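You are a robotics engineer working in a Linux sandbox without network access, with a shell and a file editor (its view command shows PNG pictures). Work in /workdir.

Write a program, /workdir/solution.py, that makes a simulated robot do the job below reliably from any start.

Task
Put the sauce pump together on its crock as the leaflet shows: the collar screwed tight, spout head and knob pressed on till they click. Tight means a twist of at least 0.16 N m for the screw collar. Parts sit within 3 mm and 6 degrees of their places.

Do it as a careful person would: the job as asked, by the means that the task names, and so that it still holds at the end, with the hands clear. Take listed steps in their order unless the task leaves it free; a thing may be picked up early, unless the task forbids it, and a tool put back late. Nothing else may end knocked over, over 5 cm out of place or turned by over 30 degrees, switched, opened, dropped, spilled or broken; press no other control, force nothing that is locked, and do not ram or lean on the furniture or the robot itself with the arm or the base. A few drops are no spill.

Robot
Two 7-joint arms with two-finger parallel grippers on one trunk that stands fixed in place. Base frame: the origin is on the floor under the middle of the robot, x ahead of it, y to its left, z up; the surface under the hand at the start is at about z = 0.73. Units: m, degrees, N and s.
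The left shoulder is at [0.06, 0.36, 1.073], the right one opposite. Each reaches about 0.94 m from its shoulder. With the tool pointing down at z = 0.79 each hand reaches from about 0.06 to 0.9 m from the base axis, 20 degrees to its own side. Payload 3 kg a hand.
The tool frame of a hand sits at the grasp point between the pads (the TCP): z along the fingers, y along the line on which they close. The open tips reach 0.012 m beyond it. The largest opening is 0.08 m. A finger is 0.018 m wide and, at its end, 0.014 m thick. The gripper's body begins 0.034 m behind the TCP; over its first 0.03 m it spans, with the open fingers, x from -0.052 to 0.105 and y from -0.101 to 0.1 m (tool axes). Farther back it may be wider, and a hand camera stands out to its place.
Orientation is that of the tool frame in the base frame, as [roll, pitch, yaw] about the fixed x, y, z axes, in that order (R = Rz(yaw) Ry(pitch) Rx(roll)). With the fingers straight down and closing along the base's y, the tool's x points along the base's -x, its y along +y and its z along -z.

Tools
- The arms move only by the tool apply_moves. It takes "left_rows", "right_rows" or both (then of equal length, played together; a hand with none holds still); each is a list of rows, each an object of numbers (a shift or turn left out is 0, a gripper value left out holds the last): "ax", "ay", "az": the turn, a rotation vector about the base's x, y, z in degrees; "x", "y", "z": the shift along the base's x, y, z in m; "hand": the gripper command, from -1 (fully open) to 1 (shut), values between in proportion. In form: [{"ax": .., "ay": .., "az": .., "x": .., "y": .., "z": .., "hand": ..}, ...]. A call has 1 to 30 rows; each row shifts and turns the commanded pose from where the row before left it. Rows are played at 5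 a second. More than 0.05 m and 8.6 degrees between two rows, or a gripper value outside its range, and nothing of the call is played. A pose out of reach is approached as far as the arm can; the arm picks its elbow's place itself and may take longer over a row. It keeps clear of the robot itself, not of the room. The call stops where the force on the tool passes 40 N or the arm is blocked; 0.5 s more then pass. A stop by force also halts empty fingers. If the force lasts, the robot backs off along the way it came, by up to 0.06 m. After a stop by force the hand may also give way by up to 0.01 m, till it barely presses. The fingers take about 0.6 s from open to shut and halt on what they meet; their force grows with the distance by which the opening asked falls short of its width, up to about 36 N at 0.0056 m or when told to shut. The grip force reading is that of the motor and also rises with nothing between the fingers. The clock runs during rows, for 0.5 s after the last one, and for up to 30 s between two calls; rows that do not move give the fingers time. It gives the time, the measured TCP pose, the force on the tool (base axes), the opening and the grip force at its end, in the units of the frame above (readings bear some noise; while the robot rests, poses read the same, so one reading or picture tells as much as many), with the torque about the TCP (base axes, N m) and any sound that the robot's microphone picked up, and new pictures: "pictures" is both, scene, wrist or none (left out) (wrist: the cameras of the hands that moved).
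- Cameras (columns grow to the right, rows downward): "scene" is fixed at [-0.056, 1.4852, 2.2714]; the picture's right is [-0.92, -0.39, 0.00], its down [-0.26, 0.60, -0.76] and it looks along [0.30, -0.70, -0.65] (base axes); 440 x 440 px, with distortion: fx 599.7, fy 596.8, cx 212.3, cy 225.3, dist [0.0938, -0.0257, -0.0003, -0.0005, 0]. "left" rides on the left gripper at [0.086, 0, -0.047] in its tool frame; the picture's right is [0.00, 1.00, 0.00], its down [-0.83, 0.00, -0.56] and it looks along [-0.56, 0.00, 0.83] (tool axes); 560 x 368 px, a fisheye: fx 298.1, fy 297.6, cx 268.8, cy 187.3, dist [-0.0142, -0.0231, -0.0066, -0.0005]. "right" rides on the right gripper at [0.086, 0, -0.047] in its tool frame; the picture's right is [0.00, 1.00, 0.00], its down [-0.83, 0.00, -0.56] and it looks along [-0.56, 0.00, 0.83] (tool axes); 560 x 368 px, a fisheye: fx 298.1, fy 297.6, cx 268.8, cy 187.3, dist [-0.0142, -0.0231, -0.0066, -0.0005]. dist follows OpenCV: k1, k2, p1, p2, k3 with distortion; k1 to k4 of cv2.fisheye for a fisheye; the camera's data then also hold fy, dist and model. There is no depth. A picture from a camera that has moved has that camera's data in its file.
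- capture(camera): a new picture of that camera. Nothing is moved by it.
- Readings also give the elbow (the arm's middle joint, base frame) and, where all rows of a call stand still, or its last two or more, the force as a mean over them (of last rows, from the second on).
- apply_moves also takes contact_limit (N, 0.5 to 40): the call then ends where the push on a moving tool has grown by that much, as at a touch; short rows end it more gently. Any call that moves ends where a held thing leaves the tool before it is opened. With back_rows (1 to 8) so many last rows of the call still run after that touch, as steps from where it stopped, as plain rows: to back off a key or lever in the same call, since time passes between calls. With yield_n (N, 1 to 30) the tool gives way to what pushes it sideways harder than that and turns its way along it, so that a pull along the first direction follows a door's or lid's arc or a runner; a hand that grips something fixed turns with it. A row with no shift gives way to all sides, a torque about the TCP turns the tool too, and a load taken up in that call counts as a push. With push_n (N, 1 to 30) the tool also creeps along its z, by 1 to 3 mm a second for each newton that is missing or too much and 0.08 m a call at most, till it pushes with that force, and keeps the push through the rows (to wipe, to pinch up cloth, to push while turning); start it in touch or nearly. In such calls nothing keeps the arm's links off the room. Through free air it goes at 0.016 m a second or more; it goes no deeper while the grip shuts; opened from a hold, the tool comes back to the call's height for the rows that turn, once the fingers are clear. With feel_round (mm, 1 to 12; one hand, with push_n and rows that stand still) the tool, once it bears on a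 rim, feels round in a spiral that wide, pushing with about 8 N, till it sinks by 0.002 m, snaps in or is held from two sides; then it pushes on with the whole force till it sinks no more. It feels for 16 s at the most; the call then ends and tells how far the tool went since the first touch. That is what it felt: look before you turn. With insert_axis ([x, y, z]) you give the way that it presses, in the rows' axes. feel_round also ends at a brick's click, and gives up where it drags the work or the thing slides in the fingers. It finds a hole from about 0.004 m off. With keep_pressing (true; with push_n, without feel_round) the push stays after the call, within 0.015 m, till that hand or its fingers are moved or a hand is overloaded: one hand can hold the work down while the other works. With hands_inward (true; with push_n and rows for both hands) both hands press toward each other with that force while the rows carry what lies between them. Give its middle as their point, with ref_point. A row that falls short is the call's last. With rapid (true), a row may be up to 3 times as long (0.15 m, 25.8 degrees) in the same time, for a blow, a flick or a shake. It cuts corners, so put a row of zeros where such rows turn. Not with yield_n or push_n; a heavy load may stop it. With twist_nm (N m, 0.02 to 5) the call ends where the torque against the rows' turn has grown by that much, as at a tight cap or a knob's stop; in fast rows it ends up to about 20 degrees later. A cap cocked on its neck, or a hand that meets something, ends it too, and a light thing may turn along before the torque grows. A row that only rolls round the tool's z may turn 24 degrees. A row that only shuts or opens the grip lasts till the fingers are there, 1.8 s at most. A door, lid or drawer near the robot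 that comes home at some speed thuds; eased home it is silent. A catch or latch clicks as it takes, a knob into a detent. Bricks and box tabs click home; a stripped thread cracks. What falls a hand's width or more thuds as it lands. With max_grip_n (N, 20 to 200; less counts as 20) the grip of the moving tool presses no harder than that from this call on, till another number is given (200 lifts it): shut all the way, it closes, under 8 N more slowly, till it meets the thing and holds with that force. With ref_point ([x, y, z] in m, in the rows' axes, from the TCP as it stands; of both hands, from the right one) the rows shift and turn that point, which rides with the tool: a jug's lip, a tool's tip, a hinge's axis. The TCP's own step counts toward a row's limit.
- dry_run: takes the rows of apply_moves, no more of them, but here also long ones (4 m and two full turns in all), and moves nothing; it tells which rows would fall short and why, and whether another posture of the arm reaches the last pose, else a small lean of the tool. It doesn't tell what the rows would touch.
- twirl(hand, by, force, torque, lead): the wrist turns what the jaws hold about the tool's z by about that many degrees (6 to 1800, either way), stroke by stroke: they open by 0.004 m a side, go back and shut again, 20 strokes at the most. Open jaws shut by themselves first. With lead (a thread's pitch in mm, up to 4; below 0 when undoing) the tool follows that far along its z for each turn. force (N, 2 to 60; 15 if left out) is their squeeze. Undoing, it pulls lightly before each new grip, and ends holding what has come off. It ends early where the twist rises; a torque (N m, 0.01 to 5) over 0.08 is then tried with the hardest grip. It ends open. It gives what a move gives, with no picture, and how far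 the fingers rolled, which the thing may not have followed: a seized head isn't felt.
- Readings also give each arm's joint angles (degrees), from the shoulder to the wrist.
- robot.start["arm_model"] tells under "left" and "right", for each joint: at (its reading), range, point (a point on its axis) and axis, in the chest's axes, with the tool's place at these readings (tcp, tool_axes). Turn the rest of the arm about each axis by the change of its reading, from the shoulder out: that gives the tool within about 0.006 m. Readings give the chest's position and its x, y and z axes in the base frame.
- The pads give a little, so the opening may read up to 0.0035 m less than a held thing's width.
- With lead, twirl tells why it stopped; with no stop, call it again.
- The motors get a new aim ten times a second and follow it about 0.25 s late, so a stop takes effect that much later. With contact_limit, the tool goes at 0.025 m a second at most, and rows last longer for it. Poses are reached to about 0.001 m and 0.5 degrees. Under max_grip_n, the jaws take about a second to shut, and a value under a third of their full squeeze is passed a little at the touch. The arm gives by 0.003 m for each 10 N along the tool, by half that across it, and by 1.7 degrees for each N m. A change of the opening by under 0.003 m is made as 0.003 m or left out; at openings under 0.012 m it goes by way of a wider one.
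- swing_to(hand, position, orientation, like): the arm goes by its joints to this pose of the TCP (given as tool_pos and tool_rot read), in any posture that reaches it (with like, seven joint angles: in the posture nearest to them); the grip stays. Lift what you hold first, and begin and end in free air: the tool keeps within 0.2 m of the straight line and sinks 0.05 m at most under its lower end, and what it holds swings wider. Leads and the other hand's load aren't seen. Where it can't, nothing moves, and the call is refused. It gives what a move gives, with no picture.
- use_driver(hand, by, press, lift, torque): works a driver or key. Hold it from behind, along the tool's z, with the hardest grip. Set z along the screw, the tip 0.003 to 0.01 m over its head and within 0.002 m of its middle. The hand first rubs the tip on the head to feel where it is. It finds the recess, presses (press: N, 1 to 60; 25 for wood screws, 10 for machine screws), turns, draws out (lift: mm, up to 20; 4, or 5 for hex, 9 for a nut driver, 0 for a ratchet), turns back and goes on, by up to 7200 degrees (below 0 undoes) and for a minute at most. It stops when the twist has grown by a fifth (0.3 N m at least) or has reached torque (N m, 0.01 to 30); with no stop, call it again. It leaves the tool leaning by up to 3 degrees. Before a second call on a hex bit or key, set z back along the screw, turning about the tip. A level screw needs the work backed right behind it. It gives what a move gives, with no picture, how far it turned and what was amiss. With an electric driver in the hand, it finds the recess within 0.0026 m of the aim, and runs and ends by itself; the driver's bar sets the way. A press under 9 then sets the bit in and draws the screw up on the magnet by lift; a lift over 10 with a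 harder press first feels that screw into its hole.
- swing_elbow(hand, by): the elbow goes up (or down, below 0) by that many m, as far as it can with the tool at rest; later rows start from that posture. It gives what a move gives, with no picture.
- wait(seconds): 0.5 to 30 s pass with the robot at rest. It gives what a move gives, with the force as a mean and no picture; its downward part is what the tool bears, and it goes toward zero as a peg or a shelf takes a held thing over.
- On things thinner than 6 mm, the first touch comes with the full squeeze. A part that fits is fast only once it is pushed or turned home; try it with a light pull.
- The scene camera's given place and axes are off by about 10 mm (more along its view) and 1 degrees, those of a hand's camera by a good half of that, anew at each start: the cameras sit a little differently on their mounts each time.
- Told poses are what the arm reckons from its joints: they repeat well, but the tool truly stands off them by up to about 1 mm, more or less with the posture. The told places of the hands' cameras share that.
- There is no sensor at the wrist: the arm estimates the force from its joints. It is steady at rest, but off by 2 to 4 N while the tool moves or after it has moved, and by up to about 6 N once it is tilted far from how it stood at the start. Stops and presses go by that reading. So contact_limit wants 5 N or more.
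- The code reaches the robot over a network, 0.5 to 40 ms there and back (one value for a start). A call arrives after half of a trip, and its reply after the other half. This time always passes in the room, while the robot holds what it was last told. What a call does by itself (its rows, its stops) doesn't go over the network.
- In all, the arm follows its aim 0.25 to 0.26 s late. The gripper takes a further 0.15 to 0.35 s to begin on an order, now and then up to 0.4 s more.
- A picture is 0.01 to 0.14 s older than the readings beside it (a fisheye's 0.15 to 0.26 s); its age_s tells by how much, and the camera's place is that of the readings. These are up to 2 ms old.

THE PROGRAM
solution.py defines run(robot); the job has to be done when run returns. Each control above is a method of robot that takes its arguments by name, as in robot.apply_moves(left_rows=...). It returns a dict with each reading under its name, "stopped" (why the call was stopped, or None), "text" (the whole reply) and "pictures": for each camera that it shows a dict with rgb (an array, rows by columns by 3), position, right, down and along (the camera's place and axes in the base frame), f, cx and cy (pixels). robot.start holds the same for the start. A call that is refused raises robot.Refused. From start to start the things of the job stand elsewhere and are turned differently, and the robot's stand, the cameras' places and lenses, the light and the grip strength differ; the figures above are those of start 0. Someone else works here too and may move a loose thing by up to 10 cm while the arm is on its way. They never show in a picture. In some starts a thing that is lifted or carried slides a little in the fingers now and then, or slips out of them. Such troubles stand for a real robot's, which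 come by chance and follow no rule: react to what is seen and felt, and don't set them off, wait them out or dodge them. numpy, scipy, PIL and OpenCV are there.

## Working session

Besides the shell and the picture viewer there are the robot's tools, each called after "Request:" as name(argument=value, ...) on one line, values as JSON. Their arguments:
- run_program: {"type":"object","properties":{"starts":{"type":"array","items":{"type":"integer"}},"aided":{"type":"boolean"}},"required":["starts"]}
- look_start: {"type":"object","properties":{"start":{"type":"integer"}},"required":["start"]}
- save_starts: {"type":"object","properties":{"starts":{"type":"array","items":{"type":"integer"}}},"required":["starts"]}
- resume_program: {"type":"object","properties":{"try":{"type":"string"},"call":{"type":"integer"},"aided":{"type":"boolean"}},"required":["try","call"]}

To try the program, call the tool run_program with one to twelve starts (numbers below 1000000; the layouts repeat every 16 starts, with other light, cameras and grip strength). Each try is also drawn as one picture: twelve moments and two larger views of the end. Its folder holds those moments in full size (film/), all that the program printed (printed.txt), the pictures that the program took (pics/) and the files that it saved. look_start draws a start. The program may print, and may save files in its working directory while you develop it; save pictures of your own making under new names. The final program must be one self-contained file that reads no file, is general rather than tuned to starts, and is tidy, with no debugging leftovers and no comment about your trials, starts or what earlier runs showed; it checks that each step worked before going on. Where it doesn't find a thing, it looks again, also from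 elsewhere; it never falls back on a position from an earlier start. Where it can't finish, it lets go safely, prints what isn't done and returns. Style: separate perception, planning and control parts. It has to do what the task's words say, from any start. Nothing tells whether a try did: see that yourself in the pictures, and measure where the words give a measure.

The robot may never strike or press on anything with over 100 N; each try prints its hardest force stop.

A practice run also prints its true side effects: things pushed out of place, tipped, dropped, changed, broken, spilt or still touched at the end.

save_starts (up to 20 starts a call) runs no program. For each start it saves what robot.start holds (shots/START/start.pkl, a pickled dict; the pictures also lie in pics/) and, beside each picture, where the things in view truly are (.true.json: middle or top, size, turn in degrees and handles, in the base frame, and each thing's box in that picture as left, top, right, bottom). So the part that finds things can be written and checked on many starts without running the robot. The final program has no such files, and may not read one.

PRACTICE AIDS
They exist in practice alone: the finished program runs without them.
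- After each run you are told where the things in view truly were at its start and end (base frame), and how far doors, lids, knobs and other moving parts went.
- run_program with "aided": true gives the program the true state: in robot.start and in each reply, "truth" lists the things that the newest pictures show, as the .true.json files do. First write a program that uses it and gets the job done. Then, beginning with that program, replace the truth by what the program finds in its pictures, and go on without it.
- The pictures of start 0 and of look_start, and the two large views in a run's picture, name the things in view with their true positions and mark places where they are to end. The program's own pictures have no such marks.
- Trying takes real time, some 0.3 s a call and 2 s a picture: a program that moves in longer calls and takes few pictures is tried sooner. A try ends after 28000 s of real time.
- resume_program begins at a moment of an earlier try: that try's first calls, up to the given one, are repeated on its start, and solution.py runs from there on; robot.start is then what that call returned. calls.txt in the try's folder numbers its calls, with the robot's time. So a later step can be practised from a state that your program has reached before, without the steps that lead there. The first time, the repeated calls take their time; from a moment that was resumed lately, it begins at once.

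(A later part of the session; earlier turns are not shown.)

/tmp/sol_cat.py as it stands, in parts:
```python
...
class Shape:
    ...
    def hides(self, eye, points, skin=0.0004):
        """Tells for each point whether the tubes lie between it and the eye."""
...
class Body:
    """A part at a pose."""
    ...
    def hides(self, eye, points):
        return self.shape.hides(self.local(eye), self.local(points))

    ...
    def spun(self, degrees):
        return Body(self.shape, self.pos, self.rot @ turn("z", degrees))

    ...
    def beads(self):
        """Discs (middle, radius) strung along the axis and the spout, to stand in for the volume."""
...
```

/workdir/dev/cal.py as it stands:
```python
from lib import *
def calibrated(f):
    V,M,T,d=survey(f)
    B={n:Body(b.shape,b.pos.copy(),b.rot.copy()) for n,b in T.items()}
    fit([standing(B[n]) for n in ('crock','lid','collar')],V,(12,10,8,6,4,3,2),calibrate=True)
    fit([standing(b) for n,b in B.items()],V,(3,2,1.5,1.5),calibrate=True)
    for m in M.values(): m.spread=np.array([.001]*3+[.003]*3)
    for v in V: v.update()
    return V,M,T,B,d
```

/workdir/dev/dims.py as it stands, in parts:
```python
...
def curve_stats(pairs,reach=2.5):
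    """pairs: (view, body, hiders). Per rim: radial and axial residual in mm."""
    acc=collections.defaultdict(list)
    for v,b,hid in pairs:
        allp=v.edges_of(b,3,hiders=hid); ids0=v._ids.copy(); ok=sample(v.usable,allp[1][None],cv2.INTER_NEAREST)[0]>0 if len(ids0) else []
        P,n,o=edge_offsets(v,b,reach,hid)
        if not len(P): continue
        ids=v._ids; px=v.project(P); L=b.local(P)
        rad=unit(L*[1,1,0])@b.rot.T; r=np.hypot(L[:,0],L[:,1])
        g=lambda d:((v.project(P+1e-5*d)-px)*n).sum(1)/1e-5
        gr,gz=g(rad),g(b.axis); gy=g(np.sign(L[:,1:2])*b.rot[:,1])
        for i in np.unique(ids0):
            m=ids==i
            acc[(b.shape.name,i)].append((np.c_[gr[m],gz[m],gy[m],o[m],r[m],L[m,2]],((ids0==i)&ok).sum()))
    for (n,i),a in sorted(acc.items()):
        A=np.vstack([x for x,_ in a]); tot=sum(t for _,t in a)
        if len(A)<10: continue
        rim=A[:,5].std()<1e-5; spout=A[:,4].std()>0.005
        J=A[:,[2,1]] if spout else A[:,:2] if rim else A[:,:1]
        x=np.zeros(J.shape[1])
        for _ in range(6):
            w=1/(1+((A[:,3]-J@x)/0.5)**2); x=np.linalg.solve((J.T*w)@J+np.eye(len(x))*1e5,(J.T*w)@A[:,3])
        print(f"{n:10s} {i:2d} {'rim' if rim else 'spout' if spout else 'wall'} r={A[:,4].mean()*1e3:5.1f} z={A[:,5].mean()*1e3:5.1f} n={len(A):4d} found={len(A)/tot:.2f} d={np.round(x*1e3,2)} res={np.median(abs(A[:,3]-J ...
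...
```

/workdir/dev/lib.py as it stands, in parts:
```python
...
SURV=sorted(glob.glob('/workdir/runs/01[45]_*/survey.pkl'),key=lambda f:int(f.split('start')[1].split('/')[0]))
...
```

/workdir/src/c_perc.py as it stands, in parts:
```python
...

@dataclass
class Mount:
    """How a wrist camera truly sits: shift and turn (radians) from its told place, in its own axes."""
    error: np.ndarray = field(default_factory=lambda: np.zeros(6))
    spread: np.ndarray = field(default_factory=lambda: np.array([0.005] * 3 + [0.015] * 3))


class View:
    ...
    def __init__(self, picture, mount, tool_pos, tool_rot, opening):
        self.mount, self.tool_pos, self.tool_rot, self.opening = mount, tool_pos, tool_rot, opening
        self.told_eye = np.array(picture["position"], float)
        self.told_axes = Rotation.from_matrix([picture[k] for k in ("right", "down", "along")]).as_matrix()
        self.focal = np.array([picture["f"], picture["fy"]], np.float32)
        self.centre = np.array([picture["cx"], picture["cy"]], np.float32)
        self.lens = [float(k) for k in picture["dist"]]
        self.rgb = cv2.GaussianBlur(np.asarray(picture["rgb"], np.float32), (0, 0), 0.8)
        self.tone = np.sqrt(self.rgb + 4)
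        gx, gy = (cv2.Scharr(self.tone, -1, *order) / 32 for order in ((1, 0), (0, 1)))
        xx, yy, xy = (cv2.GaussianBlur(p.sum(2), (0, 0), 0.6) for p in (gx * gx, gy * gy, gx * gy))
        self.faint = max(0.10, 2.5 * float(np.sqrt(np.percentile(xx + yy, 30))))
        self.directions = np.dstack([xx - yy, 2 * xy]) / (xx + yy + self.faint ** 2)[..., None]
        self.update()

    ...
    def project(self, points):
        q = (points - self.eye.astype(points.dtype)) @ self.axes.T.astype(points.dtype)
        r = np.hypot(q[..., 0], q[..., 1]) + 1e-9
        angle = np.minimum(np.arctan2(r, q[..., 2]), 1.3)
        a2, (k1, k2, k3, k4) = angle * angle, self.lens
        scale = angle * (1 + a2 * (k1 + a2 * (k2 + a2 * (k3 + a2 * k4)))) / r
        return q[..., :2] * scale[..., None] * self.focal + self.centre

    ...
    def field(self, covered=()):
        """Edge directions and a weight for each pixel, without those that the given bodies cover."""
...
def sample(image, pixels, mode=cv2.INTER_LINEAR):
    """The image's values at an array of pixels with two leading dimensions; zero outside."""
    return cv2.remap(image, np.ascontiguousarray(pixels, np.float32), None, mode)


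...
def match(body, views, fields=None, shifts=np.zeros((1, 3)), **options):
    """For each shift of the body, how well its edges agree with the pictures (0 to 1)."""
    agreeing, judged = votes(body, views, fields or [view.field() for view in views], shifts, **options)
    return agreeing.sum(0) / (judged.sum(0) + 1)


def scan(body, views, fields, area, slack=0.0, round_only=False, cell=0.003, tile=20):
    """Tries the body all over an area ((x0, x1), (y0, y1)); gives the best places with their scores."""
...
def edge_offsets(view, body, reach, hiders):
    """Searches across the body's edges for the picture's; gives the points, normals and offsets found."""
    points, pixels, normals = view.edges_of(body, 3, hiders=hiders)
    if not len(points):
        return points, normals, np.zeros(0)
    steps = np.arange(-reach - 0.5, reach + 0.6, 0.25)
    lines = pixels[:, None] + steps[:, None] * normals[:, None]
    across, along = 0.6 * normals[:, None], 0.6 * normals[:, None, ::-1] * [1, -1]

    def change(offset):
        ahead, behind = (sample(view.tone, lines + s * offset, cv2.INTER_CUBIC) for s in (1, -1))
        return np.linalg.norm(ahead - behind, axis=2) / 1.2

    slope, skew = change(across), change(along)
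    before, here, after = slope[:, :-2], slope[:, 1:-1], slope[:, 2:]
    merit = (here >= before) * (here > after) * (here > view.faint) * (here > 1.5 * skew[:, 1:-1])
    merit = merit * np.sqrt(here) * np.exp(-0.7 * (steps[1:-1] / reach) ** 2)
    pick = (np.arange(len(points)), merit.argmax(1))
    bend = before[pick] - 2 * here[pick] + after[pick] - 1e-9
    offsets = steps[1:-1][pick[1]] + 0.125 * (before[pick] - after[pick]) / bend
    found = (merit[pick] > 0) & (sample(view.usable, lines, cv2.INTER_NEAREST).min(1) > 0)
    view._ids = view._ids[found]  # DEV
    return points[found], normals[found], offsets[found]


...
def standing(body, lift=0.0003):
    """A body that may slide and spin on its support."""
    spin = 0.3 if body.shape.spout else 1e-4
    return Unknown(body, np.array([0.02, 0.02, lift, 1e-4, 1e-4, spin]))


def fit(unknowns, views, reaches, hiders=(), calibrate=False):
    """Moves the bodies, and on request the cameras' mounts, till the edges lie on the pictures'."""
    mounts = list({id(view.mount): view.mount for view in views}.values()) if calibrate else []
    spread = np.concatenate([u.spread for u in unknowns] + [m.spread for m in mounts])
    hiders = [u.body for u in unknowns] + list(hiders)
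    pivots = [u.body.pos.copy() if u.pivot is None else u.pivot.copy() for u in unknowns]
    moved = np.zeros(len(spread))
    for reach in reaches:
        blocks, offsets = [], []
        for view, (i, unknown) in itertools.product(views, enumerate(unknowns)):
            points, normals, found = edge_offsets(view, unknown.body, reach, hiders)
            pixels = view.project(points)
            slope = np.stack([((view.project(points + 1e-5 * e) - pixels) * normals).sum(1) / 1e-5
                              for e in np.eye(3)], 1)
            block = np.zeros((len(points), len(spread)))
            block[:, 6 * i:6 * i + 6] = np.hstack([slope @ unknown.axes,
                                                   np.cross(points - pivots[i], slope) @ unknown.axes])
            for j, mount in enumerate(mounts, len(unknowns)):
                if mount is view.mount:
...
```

View /workdir/view/a.png

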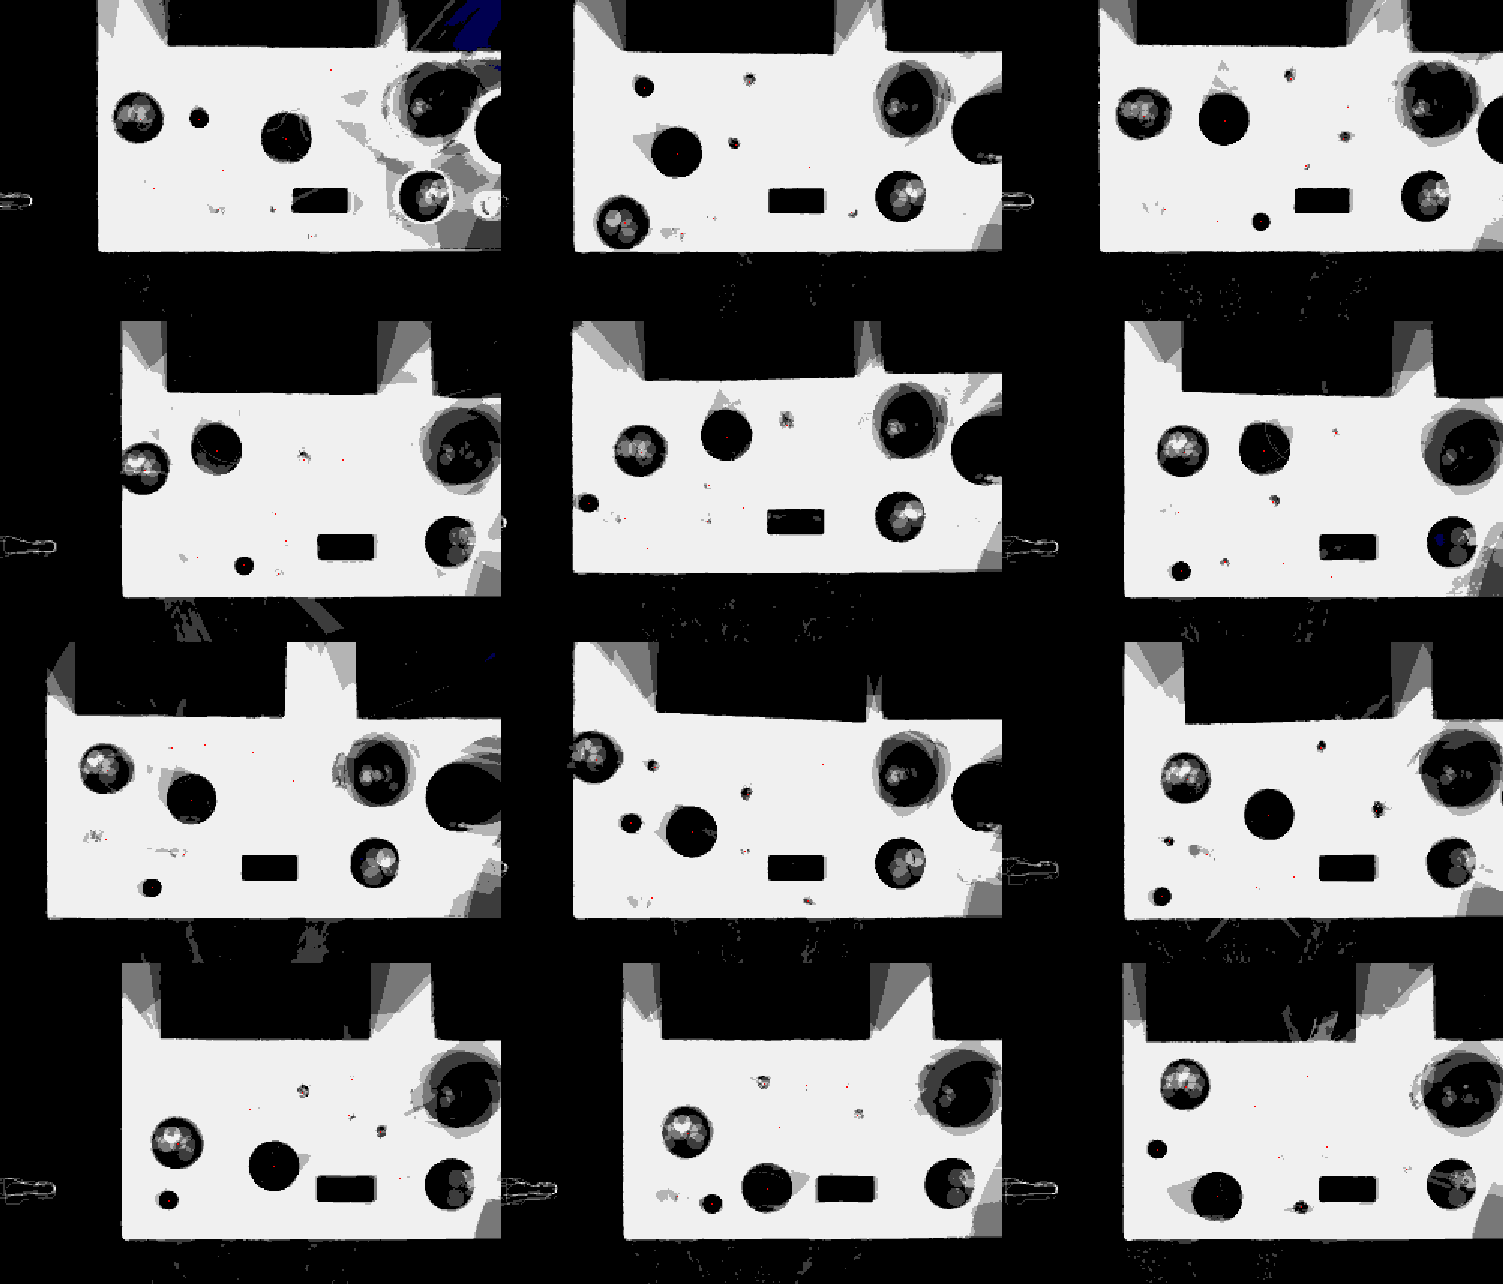

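```bash
cd /workdir; python - <<'EOF'
s=open('src/c_perc.py').read()
s=s.replace('''    found = (merit[pick] > 0) & (sample(view.usable, lines, cv2.INTER_NEAREST).min(1) > 0)
    view._ids = view._ids[found]  # DEV
    return points[found], normals[found], offsets[found]
''','''    judged = sample(view.usable, lines, cv2.INTER_NEAREST).min(1) > 0
    found = judged & (merit[pick] > 0)
    view._ids = view._ids[found]  # DEV
    return points[found], normals[found], offsets[found], judged.sum()
''').replace("return points, normals, np.zeros(0)","return points, normals, np.zeros(0), 0").replace("points, normals, found = edge_offsets","points, normals, found, _ = edge_offsets")
s=s.replace('''@dataclass
class Unknown''','''def quality(body, views, hiders=()):
    """The share of the body's visible edges that lie sharply on edges of the pictures."""
    results = [edge_offsets(view, body, 2, hiders) for view in views]
    return sum(np.exp(-(r[2] / 1.1) ** 2).sum() for r in results) / (sum(r[3] for r in results) + 10)


def warmth(body, views, hiders=()):
    """How much redder than the table the body looks."""
    values = []
    for view in views:
        points = np.array([middle for middle, _, _ in body.beads()])
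        points = points[~np.any([other.hides(view.eye, points) for other in hiders if other is not body]
                                + [np.zeros(len(points), bool)], 0)]
        if len(points):
            pixels = view.project(points)[None]
            seen = sample(view.usable, pixels, cv2.INTER_NEAREST) > 0
            values.extend(sample(view.hue, pixels)[seen][:, 1] - view.mount.table_hue[1])
    return float(np.median(values)) if values else 0.0


@dataclass
class Unknown''')
s=s.replace('''        gx, gy = (cv2.Scharr''','''        red, green, blue = np.log(cv2.GaussianBlur(self.rgb, (0, 0), 0.8) + 8).transpose(2, 0, 1)
        self.hue = np.dstack([green - (red + blue) / 2, red - blue])
        gx, gy = (cv2.Scharr''')
s=s.replace('''+ [0.015] * 3))
''','''+ [0.015] * 3))
    table_hue: np.ndarray = None
''')
s+='''def table_grid(area, cell):
    return np.stack(np.meshgrid(*(np.arange(low, high, cell) for low, high in area), TABLE, indexing="ij"), -1)[:, :, 0]


def learn_table_hue(mount, views):
    """The table's colour as this camera sees it: the commonest in the middle of the work area."""
    grid, hues = table_grid(((0.5, 0.8), (-0.22, 0.22)), 0.006), []
    for view in views:
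        if view.mount is mount:
            pixels = view.project(grid)
            fair = (sample(view.usable, pixels, cv2.INTER_NEAREST) > 0) & (sample(view.rgb, pixels).max(2) < 248)
            hues.append(sample(view.hue, pixels)[fair])
    mount.table_hue = np.median(np.vstack(hues), 0)


'''
open('src/c_perc.py','w').write(s)
EOF
sed -i 's/P,n,o=edge_offsets/P,n,o,_=edge_offsets/' dev/dims.py
cat >> dev/cal.py <<'EOF'
_c=calibrated
def calibrated(f):
    r=_c(f)
    for m in r[1].values(): learn_table_hue(m,r[0])
    return r
EOF
cat > dev/t6.py <<'EOF'
from cal import *
AREA=((0.44,0.93),(-0.42,0.44))
for f in SURV[int(sys.argv[1])::2]:
    V,M,T,_,d=calibrated(f); t0=time.time(); out=f.split('/')[-2][4:]; B={}
    for s in SHAPES:
        F=[v.field(B.values()) for v in V]; H=list(B.values())
        r=scan(Body(s,TABLE*UP),V,F,AREA,round_only=True); rr=[]
        for sc,b in r:
            if s.spout:
                b=max((b.spun(a) for a in range(0,360,5)),key=lambda c:match(c,V,F,pixels_apart=6)[0])
            fit([standing(b)],V,(3,2,1.5),hiders=H); rr.append((quality(b,V,H),warmth(b,V,H),b))
        rr.sort(key=lambda t:-t[0])
        near=[x for x in rr if np.linalg.norm(x[2].pos-T[s.name].pos)<0.01]; B[s.name]=near[0][2]
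        far=[x for x in rr if np.linalg.norm(x[2].pos-T[s.name].pos)>0.01]
        out+=f" {s.name[:4]} {near[0][0]*100:.0f}w{near[0][1]*100:.0f}/{far[0][0]*100:.0f}w{far[0][1]*100:.0f}"
        if s is BALL: out+=' '+' '.join(f"{x[0]*100:.0f}w{x[1]*100:.0f}" for x in far[1:4])
    print(out,flush=True)
EOF
cd dev; export OMP_NUM_THREADS=1 OPENBLAS_NUM_THREADS=1; python t6.py 0 > /tmp/o0 & python t6.py 1 > /tmp/o1; wait; cat /tmp/o0 /tmp/o1
```

```text
start0 croc 66w19/24w1 lid 72w1/45w17 barr 63w7/28w7 coll 69w0/37w22 knob 77w43/67w1 spou 62w2/35w-0 plun 64w2/36w10 spri 60w1/53w2 ball 61w1/48w36 48w1 48w48 47w59
start2 croc 72w19/24w-0 lid 71w0/42w-0 barr 51w9/34w8 coll 62w1/30w1 knob 67w30/55w0 spou 57w6/35w1 plun 53w2/37w0 spri 58w1/49w0 ball 63w4/46w54 42w0 40w0 40w54
start4 croc 76w18/21w3 lid 72w0/43w-2 barr 63w8/25w8 coll 69w0/35w18 knob 80w29/62w-0 spou 57w6/33w0 plun 71w-0/43w6 spri 61w1/53w6 ball 70w3/57w60 55w0 48w47 43w-0
start6 croc 76w17/24w4 lid 73w0/49w16 barr 59w8/29w5 coll 71w-1/37w23 knob 81w25/60w2 spou 63w3/33w1 plun 65w3/67w0 spri 58w2/33w12 ball 69w1/53w54 52w0 48w1 47w49
start8 croc 61w20/29w0 lid 66w2/53w9 barr 56w9/35w7 coll 65w1/35w1 knob 73w25/49w1 spou 52w4/31w2 plun 62w1/55w0 spri 59w0/55w0 ball 62w-1/55w0 50w0 39w55 28w-1
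start10 croc 76w19/31w1 lid 71w1/50w7 barr 63w9/37w6 coll 70w1/35w1 knob 76w36/57w1 spou 58w2/37w1 plun 64w2/55w0 spri 57w1/64w0 ball 64w-0/51w0 50w1 49w0 47w54
start12 croc 75w20/22w5 lid 73w-1/52w19 barr 59w8/27w7 coll 63w1/39w23 knob 78w31/63w-1 spou 59w4/31w1 plun 64w2/41w0 spri 59w0/56w0 ball 64w1/57w0 56w0 49w59 48w51
start15 croc 76w20/33w1 lid 73w1/53w8 barr 60w9/34w6 coll 66w1/36w20 knob 76w27/52w1 spou 59w4/37w1 plun 62w2/55w0 spri 58w-0/62w0 ball 71w-0/47w0 46w2 45w60 45w54
start1 croc 75w19/23w3 lid 75w-0/51w18 barr 60w9/23w9 coll 68w-0/40w0 knob 78w43/58w-0 spou 59w5/38w0 plun 66w1/45w9 spri 57w2/48w0 ball 64w3/49w0 47w54 46w66 44w-3
start3 croc 74w18/30w0 lid 70w0/55w7 barr 64w9/39w3 coll 70w0/37w23 knob 78w35/63w1 spou 57w1/35w-1 plun 70w1/40w0 spri 62w0/34w0 ball 73w-0/60w0 48w0 48w51 46w63
start5 croc 75w19/32w1 lid 73w1/57w8 barr 64w9/36w5 coll 72w0/36w24 knob 79w23/71w3 spou 61w2/31w2 plun 66w2/41w0 spri 59w0/29w-1 ball 65w-0/51w53 47w0 46w-0 18w1
start7 croc 76w22/23w2 lid 65w3/51w24 barr 62w9/30w8 coll 71w1/37w25 knob 77w33/69w0 spou 64w5/35w1 plun 66w2/41w0 spri 64w1/53w0 ball 67w1/56w0 55w0 48w52 46w66
start9 croc 76w20/30w1 lid 72w1/59w8 barr 56w10/34w6 coll 64w2/35w1 knob 73w30/46w1 spou 59w3/31w-0 plun 62w2/42w10 spri 57w2/51w0 ball 64w-2/51w53 49w0 49w1 44w0
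start11 croc 75w19/32w1 lid 71w2/57w7 barr 55w7/31w2 coll 65w2/33w15 knob 77w30/52w1 spou 61w2/35w2 plun 60w2/55w0 spri 60w-0/58w0 ball 72w-1/54w51 53w0 48w1 44w59
start14 croc 77w19/22w2 lid 73w2/49w19 barr 63w12/30w8 coll 69w1/35w23 knob 78w32/57w0 spou 63w1/35w1 plun 67w2/37w0 spri 61w1/66w0 ball 63w-0/54w0 52w54 43w51 40w55
```

```bash
cd /workdir; ls; ls src dev runs; cat src/a_head.py src/b_shapes.py
```

```text
dev
pics
runs
shots
solution.py
src
start0
view
dev:
base.py
cal.py
cam.py
chk.py
dims.py
e1.py
e10.py
e11.py
e12.py
e13.py
e2.py
e3.py
e4.py
e5.py
e6.py
e7.py
e8.py
e9.py
handov.py
lay.py
lib.py
meas.py
mont.py
q.py
sheet.py
sv.py
t1.py
t2.py
t3.py
t4.py
t5.py
t6.py
t7.py
table.py

runs:
002_start0
003_start0
004_start13
005_start13
006_start13
007_start13
008_start13
009_start13
010_start13
011_start13
012_start13
013_start13
014_start0
014_start1
014_start2
015_start10
015_start11
015_start12
015_start14
015_start15
015_start3
015_start4
015_start5
015_start6
015_start7
015_start8
015_start9

src:
a_head.py
b_shapes.py
c_perc.py
"""Puts the sauce pump together on its crock.

The file has four parts: the shapes of the pump's parts, perception (finding and measuring them in
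the wrist pictures), planning (grasps that are in reach and clear of other things) and control
(arm motions and the assembly steps). Units are metres, degrees and newtons, in the base frame.
"""
import itertools
from dataclasses import dataclass, field, replace

import cv2
import numpy as np
from scipy import ndimage
from scipy.spatial.transform import Rotation

TABLE = 0.73
UP = np.array([0.0, 0.0, 1.0])


def turn(axis, degrees):
    return Rotation.from_euler(axis, degrees, degrees=True).as_matrix()


def unit(v):
    return v / (np.linalg.norm(v, axis=-1, keepdims=True) + 1e-12)


def heading(v):
    return float(np.degrees(np.arctan2(v[1], v[0])))


def wrap(degrees):
    return (degrees + 180.0) % 360.0 - 180.0


# ======================================================================================
# Shapes of the parts, each in its own frame: z along its axis, from its underside
# ======================================================================================

@dataclass(frozen=True)
class Shape:
    """A body of revolution, with an optional dome or spout (along x)."""
    name: str
    tubes: tuple = ()       # (inner radius, outer radius, bottom, top)
    dome: tuple = None      # ellipsoid: (radius, height of the middle, half height)
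    spout: tuple = None     # (radius, (x, z) of the root, (x, z) of the bend)

    @property
    def hull(self):
        """Cylinders (radius, bottom, top) that together enclose the body of revolution."""
        pieces = [tube[1:] for tube in self.tubes]
        if self.dome:
            radius, middle, half = self.dome
            pieces.append((radius, middle - half, middle + half))
        return pieces

    @property
    def radius(self):
        return max(piece[0] for piece in self.hull)

    @property
    def height(self):
        return max(piece[2] for piece in self.hull)

    def hides(self, eye, points, skin=0.0004):
        """Tells for each point whether the tubes lie between it and the eye."""
        ray = eye - points
        a = ray[:, 0] ** 2 + ray[:, 1] ** 2 + 1e-12
        b = points[:, 0] * ray[:, 0] + points[:, 1] * ray[:, 1]
        c = points[:, 0] ** 2 + points[:, 1] ** 2
        rise = np.where(np.abs(ray[:, 2]) < 1e-9, 1e-9, ray[:, 2])
        hidden = np.zeros(len(points), bool)
        for inner, outer, bottom, top in self.tubes:
            t0, t1 = (bottom + skin - points[:, 2]) / rise, (top - skin - points[:, 2]) / rise
            square = b * b - a * (c - (outer - skin) ** 2)
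            root = np.sqrt(np.maximum(square, 0.0))
            enter = np.maximum(np.maximum(np.minimum(t0, t1), (-b - root) / a), 0.0)
            leave = np.minimum(np.minimum(np.maximum(t0, t1), (-b + root) / a), 1.0)
            widest = np.maximum(c + enter * (2 * b + a * enter), c + leave * (2 * b + a * leave))
            hidden |= (square > 0) & (leave > enter) & ((inner == 0) | (widest > (inner + skin) ** 2))
        return hidden

    def outline(self, eye, step, round_only=False):
        """Points and tangents of the edges seen from the eye, about a step apart."""
        curves = []
        for inner, outer, bottom, top in self.tubes:
            rims = [(outer, bottom), (outer, top)] + [(inner, bottom), (inner, top)] * (inner > 0)
            curves += [_circle(z * UP, np.diag([r, r, 0.0])[:2], step) for r, z in rims if self._is_rim(r, z)]
            curves += _flanks(bottom * UP, top * UP, outer, eye, step)
        if self.dome:
            curves.append(_dome_edge(*self.dome, eye, step))
        if self.spout and not round_only:
            radius, root, bend = self.spout
            curves += _flanks(np.insert(root, 1, 0.0), np.insert(bend, 1, 0.0), radius, eye, step)
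        self.__dict__['_ids'] = np.concatenate([np.full(len(c[0]), i) for i, c in enumerate(curves)])  # DEV
        points, tangents = (np.concatenate(column) for column in zip(*curves))
        seen = ~self.hides(eye, points)
        self.__dict__['_ids'] = self._ids[seen]  # DEV
        return points[seen], tangents[seen]

    def _is_rim(self, r, z, near=0.0003):
        """Tells whether the profile has an outward corner at this radius and height."""
        if self.dome and abs(z - self.dome[1]) < near:
            return False
        corners = itertools.product((r - near, r + near), (z - near, z + near))
        return sum(any(a < x < b and c < y < d for a, b, c, d in self.tubes) for x, y in corners) == 1


def _circle(centre, axes, step):
    count = int(np.clip(2 * np.pi * np.linalg.norm(axes[0]) / step, 8, 120))
    angle = np.linspace(0, 2 * np.pi, count, endpoint=False)
    cos, sin = np.cos(angle)[:, None], np.sin(angle)[:, None]
    return centre + cos * axes[0] + sin * axes[1], unit(cos * axes[1] - sin * axes[0])


def _flanks(start, end, radius, eye, step):
    """The two straight silhouette lines of a cylinder."""
    along = unit(end - start)
    across = eye - start - along * np.dot(eye - start, along)
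    distance = max(np.linalg.norm(across), 1e-6)
    seen_length = np.linalg.norm(end - start) * distance / np.linalg.norm(eye - (start + end) / 2)
    count = int(round(seen_length / step)) if distance > 1.2 * radius else 0
    cos = min(radius / distance, 1.0)
    spine = start + (end - start) * ((np.arange(count) + 0.5) / max(count, 1))[:, None]
    front, side = across / distance, np.cross(along, across / distance)
    return [(spine + radius * (cos * front + sign * np.sqrt(1 - cos ** 2) * side), np.tile(along, (count, 1)))
            for sign in (-1, 1)]


def _dome_edge(radius, middle, half, eye, step):
    scale = np.array([radius, radius, half])
    sight = (eye - middle * UP) / scale
    distance = np.linalg.norm(sight)
    first = unit(np.cross(sight, UP + 1e-4))
    axes = np.array([first, np.cross(sight / distance, first)]) * np.sqrt(1 - distance ** -2) * scale
    return _circle(middle * UP + sight / distance ** 2 * scale, axes, step)


CROCK = Shape("crock", tubes=((0.047, 0.053, 0.008, 0.105), (0.0, 0.053, 0.0, 0.008)))
LID = Shape("lid", tubes=((0.017, 0.054, 0.008, 0.010), (0.017, 0.020, 0.010, 0.028),
                          (0.043, 0.0455, 0.0, 0.008)))
BARREL = Shape("barrel", tubes=((0.014, 0.016, 0.0, 0.110), (0.014, 0.0195, 0.110, 0.113),
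                                (0.014, 0.016, 0.113, 0.127)))
BALL = Shape("ball", dome=(0.009, 0.009, 0.009))
SPRING = Shape("spring", tubes=((0.0108, 0.0125, 0.0, 0.060),))
PLUNGER = Shape("plunger", tubes=((0.0, 0.0125, 0.0, 0.014), (0.0, 0.006, 0.014, 0.076),
                                  (0.0, 0.0045, 0.076, 0.088)))
COLLAR = Shape("collar", tubes=((0.0066, 0.025, 0.0, 0.035),))
HEAD = Shape("spout head", tubes=((0.0, 0.017, 0.0, 0.0265), (0.0, 0.0045, 0.0265, 0.035)),
             spout=(0.005, (0.019, 0.020), (0.078, 0.014)))
KNOB = Shape("knob", tubes=((0.0, 0.0195, 0.0, 0.014),), dome=(0.0195, 0.014, 0.006))
SHAPES = (CROCK, LID, BARREL, COLLAR, KNOB, HEAD, PLUNGER, SPRING, BALL)


@dataclass
class Body:
    """A part at a pose."""
    shape: Shape
    pos: np.ndarray
    rot: np.ndarray = field(default_factory=lambda: np.eye(3))

    @property
    def axis(self):
        return self.rot[:, 2]

    def at(self, height):
        return self.pos + height * self.axis

    def local(self, points):
        return (points - self.pos) @ self.rot

    def outline(self, eye, step, round_only=False):
        points, tangents = self.shape.outline(self.local(eye), step, round_only)
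        return self.pos + points @ self.rot.T, tangents @ self.rot.T

    def hides(self, eye, points):
        return self.shape.hides(self.local(eye), self.local(points))

    def shifted(self, shift):
        return Body(self.shape, self.pos + shift, self.rot)

    def spun(self, degrees):
        return Body(self.shape, self.pos, self.rot @ turn("z", degrees))

    def turned(self, rotation, pivot):
        return Body(self.shape, pivot + rotation @ (self.pos - pivot), rotation @ self.rot)

    def beads(self):
        """Discs (middle, radius) strung along the axis and the spout, to stand in for the volume."""
        beads = [(self.at(z), radius, self.axis) for radius, bottom, top in self.shape.hull
                 for z in np.linspace(bottom, top, 2 + int((top - bottom) / 0.004))]
        if self.shape.spout:
            radius, root, bend = self.shape.spout
            beads += [(self.pos + self.rot @ [x, 0.0, z], radius, self.rot[:, 0])
                      for x, z in np.linspace(root, np.add(bend, [radius, 0.0]), 20)]
        return beads

    def surface(self):
        """Points on the body's outside, a few millimetres apart."""
        rings = []
        for middle, radius, normal in self.beads():
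            first = unit(np.cross(normal, self.rot[:, 1]))
            rings.append(_circle(middle, radius * np.array([first, np.cross(normal, first)]), 0.004)[0])
        return np.concatenate(rings)
```

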